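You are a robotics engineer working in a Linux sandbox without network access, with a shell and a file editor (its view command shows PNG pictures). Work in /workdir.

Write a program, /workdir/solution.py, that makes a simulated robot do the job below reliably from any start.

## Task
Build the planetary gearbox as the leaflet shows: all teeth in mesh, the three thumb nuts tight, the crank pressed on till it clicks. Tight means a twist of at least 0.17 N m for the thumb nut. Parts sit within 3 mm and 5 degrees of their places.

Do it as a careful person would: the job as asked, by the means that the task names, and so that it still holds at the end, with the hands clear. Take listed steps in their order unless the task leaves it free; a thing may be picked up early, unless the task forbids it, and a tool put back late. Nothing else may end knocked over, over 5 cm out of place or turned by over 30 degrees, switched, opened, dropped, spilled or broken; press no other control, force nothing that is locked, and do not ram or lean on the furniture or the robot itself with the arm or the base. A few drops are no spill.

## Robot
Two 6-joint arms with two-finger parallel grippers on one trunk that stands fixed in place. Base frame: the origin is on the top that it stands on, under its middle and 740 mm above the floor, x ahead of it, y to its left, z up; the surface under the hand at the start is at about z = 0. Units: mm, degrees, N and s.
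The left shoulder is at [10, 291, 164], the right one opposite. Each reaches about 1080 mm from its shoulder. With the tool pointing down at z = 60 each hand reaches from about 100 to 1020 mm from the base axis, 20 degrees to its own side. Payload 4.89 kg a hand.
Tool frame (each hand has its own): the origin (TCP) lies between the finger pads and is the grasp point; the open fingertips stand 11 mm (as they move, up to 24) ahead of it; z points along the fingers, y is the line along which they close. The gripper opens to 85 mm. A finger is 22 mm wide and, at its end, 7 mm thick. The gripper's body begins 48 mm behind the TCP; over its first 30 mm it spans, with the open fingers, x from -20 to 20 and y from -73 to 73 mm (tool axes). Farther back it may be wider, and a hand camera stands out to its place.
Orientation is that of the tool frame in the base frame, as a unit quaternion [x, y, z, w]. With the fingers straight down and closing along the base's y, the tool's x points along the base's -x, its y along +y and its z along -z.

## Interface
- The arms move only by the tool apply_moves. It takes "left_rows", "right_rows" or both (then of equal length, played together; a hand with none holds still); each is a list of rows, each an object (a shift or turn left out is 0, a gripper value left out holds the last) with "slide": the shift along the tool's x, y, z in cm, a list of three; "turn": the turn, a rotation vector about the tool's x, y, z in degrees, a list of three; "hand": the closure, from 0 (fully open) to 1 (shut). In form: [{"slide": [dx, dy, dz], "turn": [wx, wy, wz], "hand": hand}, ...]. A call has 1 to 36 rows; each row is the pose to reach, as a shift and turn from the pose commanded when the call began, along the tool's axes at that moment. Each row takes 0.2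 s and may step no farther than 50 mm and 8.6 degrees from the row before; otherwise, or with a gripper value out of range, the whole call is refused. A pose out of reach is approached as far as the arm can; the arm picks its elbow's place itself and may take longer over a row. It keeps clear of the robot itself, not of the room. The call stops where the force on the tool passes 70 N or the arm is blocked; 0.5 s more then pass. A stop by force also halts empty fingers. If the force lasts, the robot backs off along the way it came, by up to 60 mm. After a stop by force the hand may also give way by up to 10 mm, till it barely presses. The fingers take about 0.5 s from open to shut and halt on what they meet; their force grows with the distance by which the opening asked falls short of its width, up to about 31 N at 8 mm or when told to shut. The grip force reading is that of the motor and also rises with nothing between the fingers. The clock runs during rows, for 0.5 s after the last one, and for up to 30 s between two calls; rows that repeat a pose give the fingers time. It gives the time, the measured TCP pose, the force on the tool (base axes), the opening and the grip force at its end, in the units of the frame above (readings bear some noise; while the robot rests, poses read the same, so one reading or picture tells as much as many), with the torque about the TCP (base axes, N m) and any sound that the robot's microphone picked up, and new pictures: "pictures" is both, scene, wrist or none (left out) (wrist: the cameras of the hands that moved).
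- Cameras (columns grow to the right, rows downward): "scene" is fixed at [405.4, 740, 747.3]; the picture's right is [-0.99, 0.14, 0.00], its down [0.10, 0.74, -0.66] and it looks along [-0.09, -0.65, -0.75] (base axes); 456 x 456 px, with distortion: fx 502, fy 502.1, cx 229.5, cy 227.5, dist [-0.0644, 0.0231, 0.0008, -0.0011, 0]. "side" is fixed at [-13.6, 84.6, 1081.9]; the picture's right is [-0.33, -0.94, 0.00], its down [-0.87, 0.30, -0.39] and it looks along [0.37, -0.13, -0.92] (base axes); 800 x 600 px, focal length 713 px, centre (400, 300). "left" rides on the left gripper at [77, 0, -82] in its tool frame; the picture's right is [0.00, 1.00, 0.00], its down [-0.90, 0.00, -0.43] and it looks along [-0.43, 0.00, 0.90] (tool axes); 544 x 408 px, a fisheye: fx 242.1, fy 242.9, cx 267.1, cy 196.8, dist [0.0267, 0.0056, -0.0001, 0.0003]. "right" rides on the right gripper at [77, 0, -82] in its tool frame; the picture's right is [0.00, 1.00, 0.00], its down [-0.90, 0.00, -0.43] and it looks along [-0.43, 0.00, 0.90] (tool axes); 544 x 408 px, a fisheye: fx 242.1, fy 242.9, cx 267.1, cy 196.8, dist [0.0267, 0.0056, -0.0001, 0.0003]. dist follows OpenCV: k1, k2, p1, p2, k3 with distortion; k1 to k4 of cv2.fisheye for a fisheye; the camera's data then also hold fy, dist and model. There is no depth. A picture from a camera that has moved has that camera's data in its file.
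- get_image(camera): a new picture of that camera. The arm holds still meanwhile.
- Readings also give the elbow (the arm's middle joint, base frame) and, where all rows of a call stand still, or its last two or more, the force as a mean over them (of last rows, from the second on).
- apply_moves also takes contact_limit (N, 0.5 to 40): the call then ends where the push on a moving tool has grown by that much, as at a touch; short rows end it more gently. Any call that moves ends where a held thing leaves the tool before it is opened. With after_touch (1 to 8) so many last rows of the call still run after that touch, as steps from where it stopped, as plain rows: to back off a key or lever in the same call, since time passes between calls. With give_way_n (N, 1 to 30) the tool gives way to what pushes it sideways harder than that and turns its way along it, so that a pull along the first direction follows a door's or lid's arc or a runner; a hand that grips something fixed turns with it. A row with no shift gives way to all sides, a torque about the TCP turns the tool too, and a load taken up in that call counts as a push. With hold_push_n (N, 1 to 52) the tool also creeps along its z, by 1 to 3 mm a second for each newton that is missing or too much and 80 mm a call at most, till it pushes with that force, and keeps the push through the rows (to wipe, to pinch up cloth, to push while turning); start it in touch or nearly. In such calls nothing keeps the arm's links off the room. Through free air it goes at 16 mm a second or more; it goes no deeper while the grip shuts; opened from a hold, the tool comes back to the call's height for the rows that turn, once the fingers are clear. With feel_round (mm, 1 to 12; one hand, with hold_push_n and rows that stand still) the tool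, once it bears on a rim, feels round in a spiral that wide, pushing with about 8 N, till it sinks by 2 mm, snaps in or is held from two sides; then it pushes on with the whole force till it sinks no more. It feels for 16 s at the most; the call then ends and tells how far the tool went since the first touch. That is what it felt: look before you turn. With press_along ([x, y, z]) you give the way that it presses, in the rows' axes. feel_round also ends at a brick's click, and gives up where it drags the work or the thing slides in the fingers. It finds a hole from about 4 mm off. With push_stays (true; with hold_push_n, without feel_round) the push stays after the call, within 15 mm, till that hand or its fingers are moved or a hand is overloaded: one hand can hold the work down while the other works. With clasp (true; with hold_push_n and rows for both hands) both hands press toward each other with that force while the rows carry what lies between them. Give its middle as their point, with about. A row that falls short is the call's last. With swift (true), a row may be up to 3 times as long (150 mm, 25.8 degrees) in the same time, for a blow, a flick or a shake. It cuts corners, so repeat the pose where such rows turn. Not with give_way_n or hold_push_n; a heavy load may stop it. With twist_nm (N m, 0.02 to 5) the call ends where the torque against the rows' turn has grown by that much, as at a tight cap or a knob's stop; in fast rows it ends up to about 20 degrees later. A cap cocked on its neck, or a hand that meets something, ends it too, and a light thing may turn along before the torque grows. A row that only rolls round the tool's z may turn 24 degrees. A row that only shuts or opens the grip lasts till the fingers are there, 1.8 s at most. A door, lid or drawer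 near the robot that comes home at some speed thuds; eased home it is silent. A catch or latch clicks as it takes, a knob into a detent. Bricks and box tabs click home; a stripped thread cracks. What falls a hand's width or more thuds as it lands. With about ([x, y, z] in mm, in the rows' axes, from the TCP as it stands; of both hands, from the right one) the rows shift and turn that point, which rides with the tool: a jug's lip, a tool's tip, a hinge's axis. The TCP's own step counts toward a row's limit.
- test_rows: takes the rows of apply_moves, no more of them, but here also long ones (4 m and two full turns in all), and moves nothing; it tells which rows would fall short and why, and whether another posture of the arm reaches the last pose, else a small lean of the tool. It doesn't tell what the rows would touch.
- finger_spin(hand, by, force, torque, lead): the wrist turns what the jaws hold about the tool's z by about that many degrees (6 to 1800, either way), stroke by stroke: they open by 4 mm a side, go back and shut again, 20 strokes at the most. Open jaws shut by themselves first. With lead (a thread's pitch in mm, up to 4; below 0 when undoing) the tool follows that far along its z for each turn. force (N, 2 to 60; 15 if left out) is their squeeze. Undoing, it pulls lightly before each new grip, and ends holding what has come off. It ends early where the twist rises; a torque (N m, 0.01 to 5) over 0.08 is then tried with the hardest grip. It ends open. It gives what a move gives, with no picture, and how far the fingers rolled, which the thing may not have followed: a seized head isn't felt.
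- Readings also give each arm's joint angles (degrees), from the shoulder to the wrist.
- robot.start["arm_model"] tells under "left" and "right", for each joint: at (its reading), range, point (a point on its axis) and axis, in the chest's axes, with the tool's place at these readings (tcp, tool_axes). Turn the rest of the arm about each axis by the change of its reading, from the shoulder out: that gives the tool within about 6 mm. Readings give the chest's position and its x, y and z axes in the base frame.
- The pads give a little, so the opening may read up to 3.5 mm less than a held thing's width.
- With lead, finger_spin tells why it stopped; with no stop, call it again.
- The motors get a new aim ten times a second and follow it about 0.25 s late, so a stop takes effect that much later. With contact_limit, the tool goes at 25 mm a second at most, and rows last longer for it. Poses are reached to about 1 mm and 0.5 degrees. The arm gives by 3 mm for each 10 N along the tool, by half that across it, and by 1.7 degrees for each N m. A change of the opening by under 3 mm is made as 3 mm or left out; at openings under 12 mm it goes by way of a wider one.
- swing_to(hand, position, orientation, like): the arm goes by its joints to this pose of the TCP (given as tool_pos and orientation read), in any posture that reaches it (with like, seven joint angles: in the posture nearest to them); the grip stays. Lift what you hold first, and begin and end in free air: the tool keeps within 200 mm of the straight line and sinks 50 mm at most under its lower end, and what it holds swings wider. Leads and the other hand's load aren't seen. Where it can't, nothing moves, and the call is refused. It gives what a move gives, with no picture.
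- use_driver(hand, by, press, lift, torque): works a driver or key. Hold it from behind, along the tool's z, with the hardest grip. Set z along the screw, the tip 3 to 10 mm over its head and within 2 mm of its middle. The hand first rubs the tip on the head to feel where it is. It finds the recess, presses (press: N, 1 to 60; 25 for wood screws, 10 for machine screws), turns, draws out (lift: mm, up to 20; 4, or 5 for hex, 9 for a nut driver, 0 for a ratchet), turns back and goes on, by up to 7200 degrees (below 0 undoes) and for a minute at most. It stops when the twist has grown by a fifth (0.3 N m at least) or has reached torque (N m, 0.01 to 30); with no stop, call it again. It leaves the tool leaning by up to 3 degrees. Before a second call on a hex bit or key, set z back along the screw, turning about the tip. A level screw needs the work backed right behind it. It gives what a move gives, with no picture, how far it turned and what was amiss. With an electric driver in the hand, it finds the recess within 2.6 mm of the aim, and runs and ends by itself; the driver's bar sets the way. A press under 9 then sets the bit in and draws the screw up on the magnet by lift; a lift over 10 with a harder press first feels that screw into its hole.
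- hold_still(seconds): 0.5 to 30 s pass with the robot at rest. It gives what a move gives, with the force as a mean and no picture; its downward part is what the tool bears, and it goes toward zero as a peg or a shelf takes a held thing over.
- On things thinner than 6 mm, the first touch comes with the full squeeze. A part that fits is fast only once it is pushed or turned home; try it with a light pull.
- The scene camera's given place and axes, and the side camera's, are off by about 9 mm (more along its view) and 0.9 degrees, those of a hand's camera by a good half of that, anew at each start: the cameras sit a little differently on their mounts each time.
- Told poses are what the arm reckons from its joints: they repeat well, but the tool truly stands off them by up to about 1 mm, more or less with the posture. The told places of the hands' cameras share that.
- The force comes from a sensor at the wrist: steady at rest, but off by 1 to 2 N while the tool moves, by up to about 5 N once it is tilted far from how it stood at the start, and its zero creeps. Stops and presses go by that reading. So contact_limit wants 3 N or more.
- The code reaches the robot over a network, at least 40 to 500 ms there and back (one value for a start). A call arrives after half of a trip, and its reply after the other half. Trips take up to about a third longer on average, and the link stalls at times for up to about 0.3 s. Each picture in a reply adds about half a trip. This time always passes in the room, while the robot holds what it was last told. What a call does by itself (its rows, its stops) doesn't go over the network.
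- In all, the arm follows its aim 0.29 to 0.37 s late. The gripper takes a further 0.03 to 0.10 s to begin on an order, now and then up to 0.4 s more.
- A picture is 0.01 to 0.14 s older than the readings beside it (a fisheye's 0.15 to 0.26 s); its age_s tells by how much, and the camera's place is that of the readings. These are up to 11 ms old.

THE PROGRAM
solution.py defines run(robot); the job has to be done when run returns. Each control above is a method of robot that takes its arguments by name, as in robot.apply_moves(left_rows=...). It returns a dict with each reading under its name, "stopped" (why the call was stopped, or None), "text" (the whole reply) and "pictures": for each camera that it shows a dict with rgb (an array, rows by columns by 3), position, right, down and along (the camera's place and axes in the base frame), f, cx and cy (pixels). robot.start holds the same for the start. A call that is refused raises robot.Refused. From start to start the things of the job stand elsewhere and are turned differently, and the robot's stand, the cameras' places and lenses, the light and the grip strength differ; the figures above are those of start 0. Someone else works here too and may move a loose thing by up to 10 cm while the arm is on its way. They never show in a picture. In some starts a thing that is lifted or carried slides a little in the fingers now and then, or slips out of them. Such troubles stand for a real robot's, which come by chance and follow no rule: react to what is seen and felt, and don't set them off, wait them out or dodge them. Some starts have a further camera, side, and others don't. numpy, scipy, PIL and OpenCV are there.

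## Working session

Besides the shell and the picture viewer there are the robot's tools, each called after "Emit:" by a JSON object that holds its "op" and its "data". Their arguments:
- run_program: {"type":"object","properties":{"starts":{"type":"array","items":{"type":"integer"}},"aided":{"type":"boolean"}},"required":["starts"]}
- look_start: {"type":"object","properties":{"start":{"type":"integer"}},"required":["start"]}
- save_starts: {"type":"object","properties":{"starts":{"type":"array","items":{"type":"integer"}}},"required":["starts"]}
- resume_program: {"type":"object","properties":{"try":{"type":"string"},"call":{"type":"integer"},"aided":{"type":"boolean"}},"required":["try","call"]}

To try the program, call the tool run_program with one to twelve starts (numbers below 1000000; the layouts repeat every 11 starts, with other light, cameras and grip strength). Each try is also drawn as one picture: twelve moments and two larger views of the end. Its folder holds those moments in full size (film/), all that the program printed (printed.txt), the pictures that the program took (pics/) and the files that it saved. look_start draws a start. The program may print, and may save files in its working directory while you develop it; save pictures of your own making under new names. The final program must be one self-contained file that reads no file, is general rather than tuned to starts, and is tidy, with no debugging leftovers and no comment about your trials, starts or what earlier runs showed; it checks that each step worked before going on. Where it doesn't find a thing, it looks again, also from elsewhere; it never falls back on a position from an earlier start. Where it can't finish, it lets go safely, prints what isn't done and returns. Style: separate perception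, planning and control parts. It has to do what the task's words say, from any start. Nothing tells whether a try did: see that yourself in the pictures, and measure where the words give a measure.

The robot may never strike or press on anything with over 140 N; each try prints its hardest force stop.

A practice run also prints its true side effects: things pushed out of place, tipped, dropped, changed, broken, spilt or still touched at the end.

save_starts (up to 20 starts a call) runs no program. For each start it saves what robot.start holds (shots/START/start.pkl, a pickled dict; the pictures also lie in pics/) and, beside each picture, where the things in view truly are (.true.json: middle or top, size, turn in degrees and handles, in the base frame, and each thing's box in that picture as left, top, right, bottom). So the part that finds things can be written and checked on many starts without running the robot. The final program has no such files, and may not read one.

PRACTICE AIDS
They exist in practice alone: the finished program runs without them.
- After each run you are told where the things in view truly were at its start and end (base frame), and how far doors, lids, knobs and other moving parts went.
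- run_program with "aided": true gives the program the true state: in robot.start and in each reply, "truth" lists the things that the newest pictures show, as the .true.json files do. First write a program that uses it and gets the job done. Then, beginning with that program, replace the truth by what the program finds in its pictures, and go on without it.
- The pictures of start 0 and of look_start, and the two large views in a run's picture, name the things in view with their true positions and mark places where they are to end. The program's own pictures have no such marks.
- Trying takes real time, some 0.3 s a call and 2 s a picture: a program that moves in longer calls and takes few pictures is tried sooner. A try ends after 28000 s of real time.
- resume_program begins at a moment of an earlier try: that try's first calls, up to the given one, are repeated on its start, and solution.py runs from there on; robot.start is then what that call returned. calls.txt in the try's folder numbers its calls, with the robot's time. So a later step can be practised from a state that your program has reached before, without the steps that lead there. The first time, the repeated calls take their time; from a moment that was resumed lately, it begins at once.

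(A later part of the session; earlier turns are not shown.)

```bash
cd /workdir; cat dev/src/e_control.py dev/tail.py dev/build.py dev/tr.sh dev/load.py
```

```text
# ======================================================================================================
# Control
# ======================================================================================================

class Setback(Exception):
    """A step did not go as planned; it may be tried again."""


class Arm:
    """One arm with its gripper, camera and wrist sensor."""
    MOST_ROWS = 36

    def __init__(self, robot, hand):
        self.robot, self.hand = robot, hand
        self.chain = Chain(robot.start['arm_model'][hand], np.array(robot.start['chest position']))
        self._read(robot.start)
        self.aim = self.tool        # the pose last commanded, from which the rows of a call count
        self.mount = Mount(inverse(self.tool) @ camera_pose(self._picture()))

    def _read(self, reply):
        self.reply = reply
        self.tool = pose(reply[self.hand + '_tool_pos'])
        self.tool[:3, :3] = Rotation.from_quat(reply[self.hand + '_orientation']).as_matrix()
        self.opening = reply[self.hand + '_grip_width']
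        self.joints = np.delete(reply[self.hand + '_joint angles'], 2)

    def _call(self, control, **arguments):
        try:
            return control(**arguments)
        except self.robot.Refused as refusal:
            raise Setback(f'the {self.hand} arm refused an order ({refusal})') from refusal

    def _picture(self):
        return self._call(self.robot.get_image, camera=self.hand)['pictures'][self.hand]

    def _rows(self, poses, **extras):
        rows, turn = [], np.zeros(3)
        for target in poses:
            step = inverse(self.aim) @ target
            turn = continued(turn_of(step), turn)
            rows.append(dict(slide=(step[:3, 3] / 10).tolist(), turn=turn.tolist(), **extras))
        return {self.hand + '_rows': rows}

    def reaches(self, path):
        """Whether the robot finds the whole path within reach and clear of itself."""
        spaced = path[::-1][::len(path) // self.MOST_ROWS + 1][::-1]
        return 'fall short' not in self._call(self.robot.test_rows, **self._rows(spaced))['text']

    def follow(self, path, closure=None, **options):
        """Moves through the poses. Returns whether the arm got to the end without being stopped."""
        extras = {} if closure is None else {'hand': float(np.clip(closure, 0.0, 1.0))}
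        for first in range(0, len(path), self.MOST_ROWS):
            poses = path[first:first + self.MOST_ROWS]
            self._read(self._call(self.robot.apply_moves, **self._rows(poses, **extras), **options))
            if self.reply['stopped'] or 'out of reach' in self.reply['text']:
                self._halt(poses)
                return False
            self.aim = poses[-1]
        return True

    def _halt(self, poses):
        """Notes the pose that stays commanded after a call has ended early."""
        if "row's line" in self.reply['text']:
            self.aim = nearest_on_path([self.aim, *poses], self.tool)
        else:
            self.aim = self.tool
        if 'left the tool' in self.reply['text']:
            raise Setback(f'a part slipped out of the {self.hand} hand')

    def travel(self, path, opening=None):
        """Moves through free air and comes to rest."""
        if not self.follow(path + path[-1:] * 2, None if opening is None else 1.0 - opening / 85.0):
            raise Setback(f'the {self.hand} arm was stopped on its way')
        # The arm lands round the commanded pose at random; what is left over time is an error in `aim`.
        shift, turn = (self.tool - self.aim)[:3, 3], turn_of(self.tool @ inverse(self.aim))
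        share = 1.0 if max(np.linalg.norm(shift), np.linalg.norm(turn)) > 1.2 else 0.3
        self.aim = shifted(turned_about(self.aim, self.aim[:3, 3], share * turn), share * shift)

    def rise_to(self, z):
        for _ in range(2):
            if self.aim[2, 3] < z - 2.0:
                self.travel(line(self.aim, at_height(self.aim, z), 12.0))

    def feel(self, goal, limit, step):
        """Moves straight toward the goal till the push grows by `limit`. Returns whether it got there."""
        return self.follow(line(self.aim, goal, step), contact_limit=limit)

    def push(self, force, **options):
        """Pushes along the fingers with this force. Returns what was heard."""
        self.follow([self.aim] * 8, hold_push_n=force, **options)
        self.aim = self.tool
        return str(self.reply.get('heard', ''))

    def spin(self, by, **options):
        """Turns a nut down its thread. Returns how far the fingers rolled and whether the twist stopped them."""
        self._read(self._call(self.robot.finger_spin, hand=self.hand, by=by, lead=THREAD_PITCH, **options))
        self.aim = self.tool
        return self.reply['fingers rolled'], 'twist' in (self.reply['stopped'] or '')

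    def set_opening(self, opening):
        self.follow([self.aim], 1.0 - opening / 85.0)

    def shut(self):
        self.follow([self.aim], 1.0)

    def holds(self, width):
        return -3.5 < self.opening - width < 2.5

    def look(self, screens):
        return View(self._picture(), self.mount, self.tool, self.opening, screens)


# ---------------- DEV ONLY ----------------
import pickle as _pk, time as _time, traceback as _tb, os as _os
np.set_printoptions(suppress=True, precision=2, linewidth=170)
def show(T): return f'{T[:3,3].round(2)} yaw {yaw_of(T):.2f} tilt {tilt_of(T):.2f}'
def _pack(r):
    r = dict(r)
    if r.get('pictures'):
        r['pictures'] = {k: {**p, 'rgb': cv2.imencode('.png', np.asarray(p['rgb']), [cv2.IMWRITE_PNG_COMPRESSION, 1])[1]} for k, p in r['pictures'].items()}
    return r
class _Recorder:
    def __init__(s, robot):
        s._r = robot; s.start = robot.start; s.Refused = robot.Refused; s.log = []; s.trace = open('trace.txt', 'w')
    def __getattr__(s, name):
        if name.startswith('_'): raise AttributeError(name)
        def call(**kw):
            try:
                r = getattr(s._r, name)(**kw)
            except s.Refused as e:
                s.log.append((name, kw, {'refused': str(e)})); print(len(s.log), name, 'REFUSED', e, file=s.trace); raise
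            s.log.append((name, kw, _pack(r)))
            h = kw.get('hand') or kw.get('camera') or ('left' if 'left_rows' in kw else 'right')
            opts = {k: (len(v) if k.endswith('_rows') else v) for k, v in kw.items()}
            line_ = f'{len(s.log)} {name} {opts}'
            if h + '_tool_pos' in r and name != 'test_rows':
                line_ += f" t={r['clock']} p={r[h+'_tool_pos']} F={r[h+'_contact_force']} M={r[h+'_wrist_torque']} w={r[h+'_grip_width']} g={r[h+'_gripper_force']}"
            notes = [l for l in r.get('text', '').split('\n') if l and l != r.get('stopped') and 'joints allow' not in l and not l.startswith(('left_', 'right_', 'clock', 'chest'))]
            print(line_, ('STOP ' + str(r['stopped'])) if r.get('stopped') else '', ' | '.join(notes)[:400] if name != 'get_image' else '', file=s.trace, flush=True)
            return r
        return call
_REC = None
def note(*a):
    if _REC is not None and hasattr(_REC, 'trace'): print('   #', *a, file=_REC.trace, flush=True)
    else: print('   #', *a)
_main = run
def run(robot):
    global _REC
    _REC = _Recorder(robot); t0 = _time.time()
    try:
        _main(_REC)
    except Exception:
        print(_tb.format_exc()); note(_tb.format_exc())
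    finally:
        _pk.dump((_pack(robot.start), _REC.log), open('rec.pkl', 'wb'))
        print('calls', len(_REC.log), 'real', round(_time.time() - t0), 'cpu', round(_time.process_time()))
def checkpoint(job):
    if job.scene is None: return ''
    n = len(getattr(_REC, 'log', [])) + _OFFSET; L = job.load
    d = dict(leaflet=job.scene.leaflet, base=job.scene.base, parts=[(p.kind.name, p.pose, p.mounted) for p in job.scene.parts],
             arms={h: {k: v for k, v in vars(a).items() if k not in ('robot', 'reply', 'chain', 'mount')} for h, a in job.arms.items()},
             mounts={h: (a.mount.told, a.mount.offset, a.mount.correction) for h, a in job.arms.items()}, n=n,
             load=None if L is None else (L.arm.hand, L.kind.name, L.part.pose, (L.grip.tool, L.grip.width, L.grip.cost), L.pose, L.seen),
             extra={k: v for k, v in vars(job).items() if k not in ('arms', 'scene', 'load')}, start=_START or {**_REC.start, 'pictures': {}})
    if hasattr(_REC, 'trace'): _pk.dump(d, open(f'ck{n}.pkl', 'wb'))
    return f'checkpoint {n}'
_OFFSET = 0; _START = None
def restore(robot, path):
    global _OFFSET, _START
    d = _pk.load(open(path, 'rb')); _OFFSET = d['n']; _START = {**d['start'], 'pictures': {}}
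    job = Job.__new__(Job); job.arms = {}; job.load = job.lost_at = None; vars(job).update(d.get('extra', {}))
    KK = {k.name: k for k in LOOSE_KINDS}
    for h in HANDS:
        a = job.arms[h] = Arm.__new__(Arm); vars(a).update(d['arms'][h]); a.robot = robot; a.mount = Mount(*d['mounts'][h])
        a.chain = Chain(d['start']['arm_model'][h], np.array(d['start']['chest position']))
    job.scene = Scene(np.eye(4)); job.scene.leaflet = d['leaflet']; job.scene.base = d['base']
    job.scene.parts = [Thing(KK[n], p, m) for n, p, m in d['parts']]
    if d.get('load'):
        h, n, p, g, lp, ls = d['load']; job.load = Load(job.arms[h], Thing(KK[n], p), Grip(*g), lp, ls)
    return job
"""build.py [final | experiment.py]: concatenates src (+ experiment + dev tail) into solution.py"""
import sys,glob,re
src=''.join(open(f).read() for f in sorted(glob.glob('/workdir/dev/src/*.py')))
if sys.argv[1:]==['final']:
    src=''.join(l for l in src.splitlines(True) if not re.match(r'\s*note\(',l))
else:
    for f in sys.argv[1:]: src+='\n\n'+open(f).read()
    src+=open('/workdir/dev/tail.py').read()
compile(src,'solution.py','exec')
open('/workdir/solution.py','w').write(src); print(len(src.splitlines()),'lines')
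#!/bin/bash
# tr.sh RUN [from] [to]: compact trace
f=$(ls -d /workdir/runs/$1*|head -1)/trace.txt
grep -v "test_rows.*every row" $f | awk -v a=${2:-0} -v b=${3:-99999} '{ if ($1 ~ /^[0-9]+$/) n=$1; if (n>=a && n<=b) print }' | sed "s/apply_moves //; s/'//g; s/_rows//; s/get_image {camera: /pic /; s/contact_limit/cl/" | sed -E "s/ ?(left|right) joints allow a turn about the tools z of: \[[^]]*\]//g; s/the force on the tool changed by as much as was asked; the commanded pose now lies on the rows line, as far along as the tool got/TOUCH/; s/stopped in row/row/" | cut -c1-${W:-230}
import glob,pickle,sys,time
_src=''.join(open(f).read() for f in sorted(glob.glob('/workdir/dev/src/*.py')))
open('/tmp/_all.py','w').write(_src)
exec(compile(_src,'/tmp/_all.py','exec'))
import vis
np.set_printoptions(suppress=True,precision=2,linewidth=170)
def overlay(view,things,size=300,pad=14,others=(),reach=2):
    es=[visible_edges(t,view,others,t.kind.creases) for t in things]
    uv=np.vstack([e[1] for e in es]); cr=np.concatenate([e[3] for e in es])
    if not len(uv): return np.zeros((10,10,3),np.uint8)
    lo=np.maximum(uv.min(0).astype(int)-pad,0); hi=uv.max(0).astype(int)+pad
    sc=size/max(hi-lo)
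    rgb=np.clip(view.image*170*(0.6+0.4*view.free[...,None]),0,255).astype(np.uint8)
    im=cv2.resize(rgb[lo[1]:hi[1],lo[0]:hi[0]],None,fx=sc,fy=sc,interpolation=cv2.INTER_CUBIC)
    for p,c in zip((uv-lo+.5)*sc-.5,cr):
        x,y=np.round(p).astype(int)
        if 0<=y<im.shape[0] and 0<=x<im.shape[1]: im[max(y-1,0):y+1,max(x-1,0):x+1]=(255,0,255) if c else (0,255,0)
    return im
def show(T): return f'{T[:3,3].round(2)} yaw {yaw_of(T):.2f} tilt {tilt_of(T):.2f}'
def unpack(r):
    r=dict(r)
    if r.get('pictures'): r['pictures']={k:{**p,'rgb':cv2.imdecode(p['rgb'],1)} for k,p in r['pictures'].items()}
    return r
def load_rec(name):
    s,log=pickle.load(open(glob.glob(f'/workdir/runs/{name}*/rec.pkl')[0] if '_' not in name else f'/workdir/runs/{name}/rec.pkl','rb')); return unpack(s),log
def tool_of(r,h):
    t=pose(r[h+'_tool_pos']); t[:3,:3]=Rotation.from_quat(r[h+'_orientation']).as_matrix(); return t
def ck_views(name,ck):
    d=pickle.load(open(ck,'rb')); M={h:Mount(*d['mounts'][h]) for h in HANDS}; s,log=load_rec(name); last=s; out={}
    for i,(n,kw,r) in enumerate(log,1):
        if n=='get_image':
            h=kw['camera']; out[i]=(lambda r=r,h=h,last=last: View(unpack(r)['pictures'][h],M[h],tool_of(last,h),last[h+'_grip_width'],np.zeros((0,4))))
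        elif 'left_tool_pos' in r: last=r
    return out,d
def rec_views(name):
    """{call number: (hand, View)}"""
    s,log=load_rec(name); M={}; last=s; out={}
    for i,(n,kw,r) in enumerate(log,1):
        if n=='get_image':
            h=kw['camera']; p=unpack(r)['pictures'][h]
            if h not in M:
                T=pose(s[h+'_tool_pos']); T[:3,:3]=Rotation.from_quat(s[h+'_orientation']).as_matrix(); M[h]=Mount(inverse(T)@camera_pose(p))
            else: out[i]=(h,View(p,M[h],tool_of(last,h),last[h+'_grip_width'],np.zeros((0,4))))
        elif 'left_tool_pos' in r: last=r
    return out,M
def note(*a): print('   #',*a)
def rgb(view): return np.clip(view.image*170*(0.6+0.4*view.free[...,None]),0,255).astype(np.uint8)
K={k.name:k for k in LOOSE_KINDS}
def zoom(v,p,w,n=400,gain=150):
    c=v.project(np.array(p,float)); h=w*v.pixels_per_mm(np.array(p,float))/2
    M=np.array([[2*h/n,0,c[0]-h],[0,2*h/n,c[1]-h]])
    return cv2.warpAffine(np.clip(v.image*gain,0,255).astype(np.uint8),M,(n,n),flags=cv2.INTER_CUBIC|cv2.WARP_INVERSE_MAP)
```

```bash
cd /workdir; cat dev/src/f_job.py
```

```text
# ======================================================================================================
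# The job
# ======================================================================================================

STEPS = (RING, CARRIER, PLANET, PLANET, PLANET, SUN, SPACER, SPACER, SPACER, BRIDGE, NUT, NUT, NUT, CRANK)
TRIES = 6                   # for each step
SURVEY_HEIGHT = 330.0       # with the fingertips over the leaflet's top
SURVEY_STOPS = ((520, 330), (540, 90), (280, 90), (300, 330), (360, 540))
CALIBRATION_VIEWS = ((0, 0, 260, 0), (60, 35, 200, 10), (120, -35, 200, 0),     # yaw, aim aside, distance, slant
                     (0, 0, 180, 15), (-60, -35, 200, 10), (-120, 35, 200, 0))
OVER_GEARBOX = 82.0         # height of a part's underside while the last pictures are taken
MESH_HEIGHT = 30.0          # where a gear's underside rests while its teeth stand on other teeth
THREAD_PITCH = 1.0
NUT_TORQUE = 0.23           # enough over what counts as tight, and under what would swing the loose base round
CRANK_PUSHES = (32.0, 42.0)


@dataclass
class Fitting:
    """How a part goes down onto its seat."""
    entry: float            # height of its underside where it first meets the gearbox
    rest: float             # and where it comes to rest
    slack: float            # how much higher it may seem to be then
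    turns: tuple            # to be tried one after the other where it does not go down


GEAR_TURNS = (0.0, 4.0, -4.0, 8.0, -8.0, 12.0, -12.0)
FITTINGS = {
    RING: Fitting(58.0, 10.0, 3.0, (0.0, 1.0, -1.0)),
    CARRIER: Fitting(40.0, 10.0, 3.0, (0.0,)),
    PLANET: Fitting(38.0, 18.0, 3.0, GEAR_TURNS),
    SUN: Fitting(40.0, 18.0, 3.0, GEAR_TURNS),
    SPACER: Fitting(58.0, 30.0, 4.0, (0.0,)),
    BRIDGE: Fitting(69.0, 45.0, 2.5, (0.0, 1.0, -1.0)),
    NUT: Fitting(58.0, 55.6, 1.0, (0.0,)),
    CRANK: Fitting(70.0, 61.0, 3.0, (0.0, 30.0, -30.0)),
}


@dataclass(eq=False)
class Load:
    """A part in a hand."""
    arm: Arm
    part: Thing             # as it lay when it was taken
    grip: Grip
    pose: np.ndarray        # in the tool's frame
    seen: np.ndarray        # the same as the camera makes it out, which is a little off

    @property
    def kind(self):
        return self.part.kind

    @property
    def points(self):
        return Thing(self.kind, self.pose).points

    @property
    def height(self):
        return (self.arm.tool @ self.pose)[2, 3]

    def tool_for(self, place):
        return place @ inverse(self.pose)


class Job:
    def __init__(self, robot):
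        self.arms = {hand: Arm(robot, hand) for hand in HANDS}
        self.scene = None
        self.load = None
        self.lost_at = None     # where to begin looking for a missing part

    # ---- Moving and looking --------------------------------------------------------------------------

    def other(self, arm):
        return next(other for other in self.arms.values() if other is not arm)

    @staticmethod
    def parking(arm):
        return tool_down((480.0, 520.0 * arm.chain.side, SURVEY_HEIGHT))

    @staticmethod
    def links(arm, tool):
        joints = arm.chain.joints(tool)
        return np.vstack([*arm.chain.balls(arm.joints if joints is None else joints), beads(tool, (0, 0, -30), (0, 0, -90), 85)])

    def room(self, arm, without=None, other_parked=False):
        other = self.other(arm)
        things = [thing for thing in self.scene.things() if thing is not without]
        return Room(arm.chain, things, self.scene.leaflet, self.links(other, self.parking(other) if other_parked else other.aim))

    def route(self, arm, goal, opening=None):
        routes = self.room(arm).routes(arm.aim, goal, max(arm.opening, opening or 0.0), self.load)
        return next((path for path in itertools.islice(routes, 8) if arm.reaches(path)), None)

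    def go(self, arm, goal, opening=None):
        """Takes the hand to the goal by a clear path."""
        path = self.route(arm, goal, opening)
        if path is None:
            raise Setback(f'the {arm.hand} arm has no clear path')
        arm.travel(path, opening)

    def park(self, arm):
        if np.linalg.norm((arm.aim - self.parking(arm))[:3, 3]) > 20.0:
            self.go(arm, self.parking(arm))

    def use(self, hand):
        """Parks the other arm and returns this one."""
        self.park(self.other(self.arms[hand]))
        return self.arms[hand]

    def look(self, arm):
        return arm.look(np.vstack([arm.chain.balls(arm.joints)[0], self.links(self.other(arm), self.other(arm).aim)]))

    def look_at(self, arm, point, yaw, distance, slant=5.0):
        viewpoints = self.room(arm).viewpoints(point, yaw, distance, arm.opening, self.load, slant)
        path = next(filter(None, (self.route(arm, tool) for tool in itertools.islice(viewpoints, 6))), None)
        if path is None:
            raise Setback(f'the {arm.hand} camera has no view of the place')
        arm.travel(path)
        return self.look(arm)

    def arm_near(self, point):
        """The arm that is out already, unless the point lies well over on the other side."""
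        out = max(self.arms.values(), key=lambda arm: flat_distance(arm.aim[:3, 3], self.parking(arm)[:3, 3]))
        return self.use((out if point[1] * out.chain.side > -150.0 else self.other(out)).hand)

    # ---- Taking stock --------------------------------------------------------------------------------

    def survey(self):
        """Pictures of the whole table, taken from above everything."""
        views = []
        for arm in self.arms.values():
            if self.scene is not None:
                self.park(arm)
            arm.rise_to(SURVEY_HEIGHT)
        for arm in self.arms.values():
            arm.travel(sweep(arm.chain, arm.aim, self.parking(arm)) or line(arm.aim, self.parking(arm)), 85.0)
        for arm in self.arms.values():
            for x, y in SURVEY_STOPS:
                arm.travel(sweep(arm.chain, arm.aim, tool_down((x, y * arm.chain.side, SURVEY_HEIGHT))))
                views.append(self.look(arm))
            arm.travel(sweep(arm.chain, arm.aim, self.parking(arm)))
        return views

    def take_stock(self):
        """Finds the leaflet, the base and the parts, and calibrates both cameras on the base."""
        views = self.survey()
        self.scene = Scene(locate_leaflet(views).pose)
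        found = self.scene.find(BASE, views)
        if not found:
            raise Setback('the base is nowhere to be seen')
        self.scene.base = upright(*found[0][0].place[:2])
        for hand in HANDS:
            arm = self.use(hand)
            close = [self.look_at(arm, self.scene.base[:3, 3] + aside * heading(yaw + 90.0), yaw, distance, slant)
                     for yaw, aside, distance, slant in CALIBRATION_VIEWS]
            align(arm.mount, close)
            plate = calibrate(arm.mount, close, self.scene.base)
            studs = locate_studs(plate.pose, close)
            note('calib', hand, arm.mount.told[:3, 3], arm.mount.offset, plate.support, arm.mount.correction[:3, 3], turn_of(arm.mount.correction), show(studs.pose), studs.support)
            if min(plate.support, studs.support) < 0.55:
                arm.mount.correction = np.eye(4)
                raise Setback(f'the {hand} camera could not be calibrated on the base')
            self.scene.base = at_height(studs.pose, 0.0)
        self.scene.leaflet = leaflet_balls(locate_leaflet(views).pose)
        self.scene.update(views)

    def examine(self, part):
        """Makes out from two sides how a part lies that has been dropped or moved."""
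        arm = self.arm_near(part.centre)
        views = [self.look_at(arm, part.centre, tool_yaw(arm.aim) + turn, 175.0, slant) for turn, slant in ((0, 5), (70, 28))]
        fit = locate(part.kind, part.centre, views, all_poses(part.kind), 25.0, self.scene.gearbox())
        note('examined', part.kind.name, show(fit.pose), round(fit.support, 2), fit.count)
        if fit.support > 0.45:
            part.pose = fit.pose
        else:
            self.scene.parts.remove(part)

    def search(self, kind):
        """Looks for missing parts of a kind: round where one was lost, then all over the table."""
        place = self.scene.base[:3, 3] if self.lost_at is None else self.lost_at * (1, 1, 0)
        for turn in (0.0, 120.0, None):
            if turn is None:
                views = self.survey()
            else:
                arm = self.arm_near(place)
                views = [self.look_at(arm, place, tool_yaw(arm.aim) + turn, 290.0)]
            for part in self.scene.update(views):
                if part.kind is kind:
                    self.examine(part)
            if self.scene.missing(kind) <= 0:
                break
        self.lost_at = None

    def track_gearbox(self, arm, views):
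        if not self.scene.track(views, self.load):
            self.scene.find_gearbox(self.look_at(arm, self.scene.base[:3, 3], tool_yaw(arm.aim), 300.0))
            raise Setback('the gearbox is not where it was')

    # ---- Picking up and putting down -----------------------------------------------------------------

    def plan(self, part):
        """How to mount the part, or else how to put it where it can be taken for mounting."""
        rooms = {hand: self.room(arm, part, True) for hand, arm in self.arms.items()}
        plan = plan_step(part, self.scene, rooms, {hand: arm.aim for hand, arm in self.arms.items()})
        if plan is None:
            raise Setback(f'there is no way to grip the {part.kind.name}')
        note('plan', part.kind.name, plan.hand, plan.mounts, 'part', show(part.pose), 'pick yaw', round(tool_yaw(part.pose @ plan.grip.tool)), 'tilt', round(180 - tilt_of(part.pose @ plan.grip.tool)), 'goal', show(plan.goal), 'tilt', round(180 - tilt_of(plan.goal @ plan.grip.tool)))
        return plan

    def lose(self, part):
        self.lost_at = part.centre
        if part in self.scene.parts:
            self.scene.parts.remove(part)
        return Setback(f'the {part.kind.name} is not where it was')

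    def inspect(self, part):
        """Looks at the part from above, turned as the hand will take it. Returns the plan and the view."""
        plan = self.plan(part)
        for _ in range(3):
            arm, yaw = self.use(plan.hand), tool_yaw(part.pose @ plan.grip.tool)
            view = self.look_at(arm, part.centre, yaw, 190.0 if part.kind in (RING, BRIDGE) else 165.0)
            ways = usual_poses(part.kind) if tilt_of(part.pose) < 10.0 or part.kind is CRANK else []
            fit = locate(part.kind, part.centre, [view], ways + ([part.pose] if tilt_of(part.pose) > 10.0 else []), 15.0,
                         self.scene.gearbox())
            note('top fit', show(fit.pose), round(fit.support, 2), fit.count)
            if fit.support < 0.5:
                raise self.lose(part)
            part.pose = fit.pose
            self.scene.update([view])
            plan = self.plan(part)
            if plan.hand == arm.hand and abs(wrap(tool_yaw(part.pose @ plan.grip.tool) - yaw)) < 35.0:
                break
        return plan, view

    def pick(self, part):
        """Takes the part up. Returns the plan for it."""
        plan, view = self.inspect(part)
        arm, grip = self.use(plan.hand), plan.grip
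        self.go(arm, shifted(part.pose @ grip.tool, HOVER * UP), grip.opening)
        close = self.look(arm)
        fit = refine([part.kind], part.pose, [view, close], (3, 3, 0.8, 0.01, 0.01, 3), self.scene.gearbox())
        still = refine([part.kind], fit.pose, [close], (0.5, 0.5, 0.3, 0.01, 0.01, 0.5), self.scene.gearbox(), (2,))
        note('both fit', show(fit.pose), round(fit.support, 2), fit.count, 'close', round(still.support, 2), still.count)
        if min(fit.support, still.support) < 0.4:
            raise self.lose(part)
        part.pose = at_height(fit.pose, 0.0) if tilt_of(fit.pose) < 10.0 else fit.pose
        tool = part.pose @ grip.tool
        arm.feel(tool, 6.0, 4.0)
        if arm.tool[2, 3] > tool[2, 3] + 2.0:
            raise self.lose(part)
        arm.shut()
        if not arm.holds(grip.width):
            arm.set_opening(grip.opening)
            raise self.lose(part)
        view = self.look(arm)
        in_tool = inverse(view.tool) @ part.pose
        in_tool = shifted(in_tool, (0.0, -(in_tool @ grip.tool)[1, 3], 0.0))     # the fingers have centred it
        seen = locate_in_hand(part.kind, in_tool, view, self.scene.gearbox())
        note('gripped', arm.opening, grip.width, 'seen', (seen.pose - in_tool)[:3, 3], turn_of(seen.pose @ inverse(in_tool)), round(seen.support, 2), seen.count)
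        self.scene.parts.remove(part)
        self.load = Load(arm, part, grip, in_tool, seen.pose)
        arm.rise_to(tool[2, 3] + HOVER)
        return plan

    def check_load(self, view):
        """Notes where the part has slid in the fingers."""
        load = self.load
        if not load.arm.holds(load.grip.width):
            raise Setback(f'the {load.kind.name} slipped out of the fingers')
        fit = locate_in_hand(load.kind, load.seen, view, self.scene.gearbox())
        change = fit.pose @ inverse(load.seen)
        moved = np.linalg.norm(transform(change, load.points) - load.points, axis=1).mean()
        note('in hand', (fit.pose - load.seen)[:3, 3], turn_of(change), round(fit.support, 2), fit.count, 'moved', round(moved, 2))
        if fit.support > 0.6 and fit.count > 40 and moved > 1.6:
            note('SLID')
            load.pose, load.seen = change @ load.pose, fit.pose

    def put_down(self, place):
        load, arm = self.load, self.load.arm
        self.go(arm, shifted(load.tool_for(place), HOVER * UP))
        self.check_load(self.look(arm))
        tool = load.tool_for(place)
        if arm.feel(shifted(tool, 4.0 * UP), 5.0, 4.0):
            arm.feel(shifted(tool, -1.0 * UP), 3.0, 0.6)
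        self.release(load.grip.opening, Thing(load.kind, place))
        arm.rise_to(max(arm.aim[2, 3] + HOVER, 110.0))

    def release(self, opening, part):
        self.load.arm.set_opening(opening)
        self.scene.parts.append(part)
        self.load = None

    # ---- Mounting ------------------------------------------------------------------------------------

    def line_up(self, plan):
        """Brings the part over its seat. Returns the seat."""
        load, arm = self.load, self.load.arm

        def seat():
            return min(seats(load.kind, self.scene), key=lambda seat: abs(wrap(yaw_of(seat) - yaw_of(plan.goal))))

        sight = at_height(plan.goal, max(20.0, plan.goal[2, 3]))[:3, 3]
        views = [self.look_at(arm, sight, tool_yaw(plan.goal @ plan.grip.tool), 165.0)]
        self.check_load(views[0])
        self.track_gearbox(arm, views)
        self.go(arm, load.tool_for(at_height(seat(), OVER_GEARBOX)))
        views.append(self.look(arm))
        self.check_load(views[1])
        self.track_gearbox(arm, views)
        return seat()

    def lower(self, seat):
        """Lets the part down by touch. Returns the pose in which it sits."""
        load, arm, fitting = self.load, self.load.arm, FITTINGS[self.load.kind]

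        def went_down(place):
            arm.feel(at_height(place, (load.tool_for(at_height(seat, fitting.rest - 3.0)))[2, 3]), 5.0, 1.0)
            note('stopped at', round(load.height, 2), (arm.tool @ load.pose - seat)[:2, 3], turn_of(arm.tool @ inverse(place)))
            return load.height < fitting.rest + fitting.slack

        height = fitting.entry + 3.0
        for turn in fitting.turns:
            tool = load.tool_for(at_height(seat @ upright(0, 0, 0, turn), height))
            arm.feel(tool, 5.0, 4.0)
            if went_down(tool):
                return seat @ upright(0, 0, 0, turn)
            if fitting.turns is not GEAR_TURNS or abs(load.height - MESH_HEIGHT) > 2.5:
                arm.push(9.0, feel_round=2.5)
                if went_down(arm.aim):
                    return seat @ upright(0, 0, 0, turn)
            height = load.height + 3.0
            arm.rise_to(arm.tool[2, 3] + 3.0)
        raise Setback(f'the {load.kind.name} does not go down onto its seat')

    def check_seated(self, part, views):
        others = [thing for thing in self.scene.gearbox() if thing is not part]
        fit = refine([part.kind], part.pose, views, (0.7, 0.7, 3, 0.01, 0.01, 4), others)
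        note('seated', part.kind.name, (fit.pose - part.pose)[:3, 3], round(wrap(yaw_of(fit.pose) - yaw_of(part.pose)), 1), round(fit.support, 2), fit.count)
        return fit

    def mount(self, kind):
        """Puts one more part of this kind into the gearbox, moving it on the table first if need be."""
        for _ in range(4):
            if self.lost_at is not None or not self.scene.loose(kind):
                self.search(kind)
            if not self.scene.loose(kind):
                raise Setback(f'no {kind.name} is to be seen')
            plan = self.pick(min(self.scene.loose(kind), key=lambda part: flat_distance(part.centre, self.scene.base[:3, 3])))
            if plan.mounts:
                break
            self.put_down(plan.goal)
        else:
            raise Setback(f'the {kind.name} cannot be brought into a pose for mounting')
        arm = self.load.arm
        part = Thing(kind, self.lower(self.line_up(plan)), mounted=True)
        if kind is NUT:
            self.scene.parts.append(part)
            self.load = None
            self.screw_down(arm, part)
        else:
            self.release(plan.grip.width + 7.0, part)
        if kind is CRANK:
            self.press_home(arm, part)
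        arm.rise_to(max(arm.aim[2, 3] + HOVER, 110.0))
        view = self.look(arm)
        self.scene.track([view])
        self.check_seated(part, [view])

    def screw_down(self, arm, nut):
        start = arm.aim

        def spin(by, **options):
            result = arm.spin(by, **options)
            arm.travel(sweep(arm.chain, arm.aim, shifted(start, (arm.aim - start)[:3, 3])))
            view = self.look(arm)
            self.scene.track([view])
            self.check_seated(nut, [view])
            return result

        for by in (360, 1440, 360, 360, 360):
            if spin(by)[1]:
                break
        else:
            raise Setback('the thumb nut does not run down its thread')
        for _ in range(5):
            rolled, tight = spin(30, torque=NUT_TORQUE)
            if tight and rolled < 6.0:
                return
        raise Setback('the thumb nut does not get tight')

    def press_home(self, arm, crank):
        """Presses on the crank's hub with the shut fingers till it clicks."""
        arm.rise_to(arm.aim[2, 3] + 25.0)
        arm.shut()
        top = shifted(at_height(arm.aim, crank.pose[2, 3]), (CRANK_HUB + fingertip_reach(0.0)) * UP)
        arm.feel(shifted(top, -2.0 * UP), 4.0, 1.5)
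        for force in CRANK_PUSHES:
            if 'snap' in arm.push(force):
                return
        raise Setback('the crank has not clicked')

    def find_square(self):
        sun = self.scene.mounted(SUN)[0]
        end = transform(sun.pose, (SQUARE_FOOT + 5.0) * UP)
        arm = self.arm_near(end)
        views = [self.look_at(arm, end, yaw, 130.0, 29.0) for yaw in (-45.0, 45.0)]
        self.track_gearbox(arm, views)
        sun.pose = locate_square(sun.pose, views, self.scene.mounted(BRIDGE))

    # ---- The whole job -------------------------------------------------------------------------------

    def recover(self):
        """Brings the hands up and empties them."""
        load = self.load
        if load is not None and not load.arm.holds(load.grip.width):
            self.lost_at, self.load = transform(load.arm.tool, load.points.mean(0)), None
        for arm in self.arms.values():
            arm.rise_to(120.0)
        if self.load is not None:
            load.arm.rise_to(load.arm.tool[2, 3] + OVER_GEARBOX - load.height)
            self.put_down(load.part.pose)

    def persist(self, step, *arguments):
        """Tries a step again after a setback."""
        for attempt in range(TRIES):
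            try:
                if attempt:
                    self.recover()
                return step(*arguments)
            except Setback as setback:
                print(f'Setback: {setback}.')
                note('SETBACK', setback, checkpoint(self))
                if attempt == TRIES - 1:
                    raise

    def build(self):
        if self.scene is None:
            self.persist(self.take_stock)
        for kind in STEPS[len(self.scene.mounted()):]:
            note('=====', kind.name, checkpoint(self))
            if kind is CRANK:
                self.persist(self.find_square)
            self.persist(self.mount, kind)
        for arm in self.arms.values():
            self.park(arm)


def run(robot):
    Job(robot).build()
```

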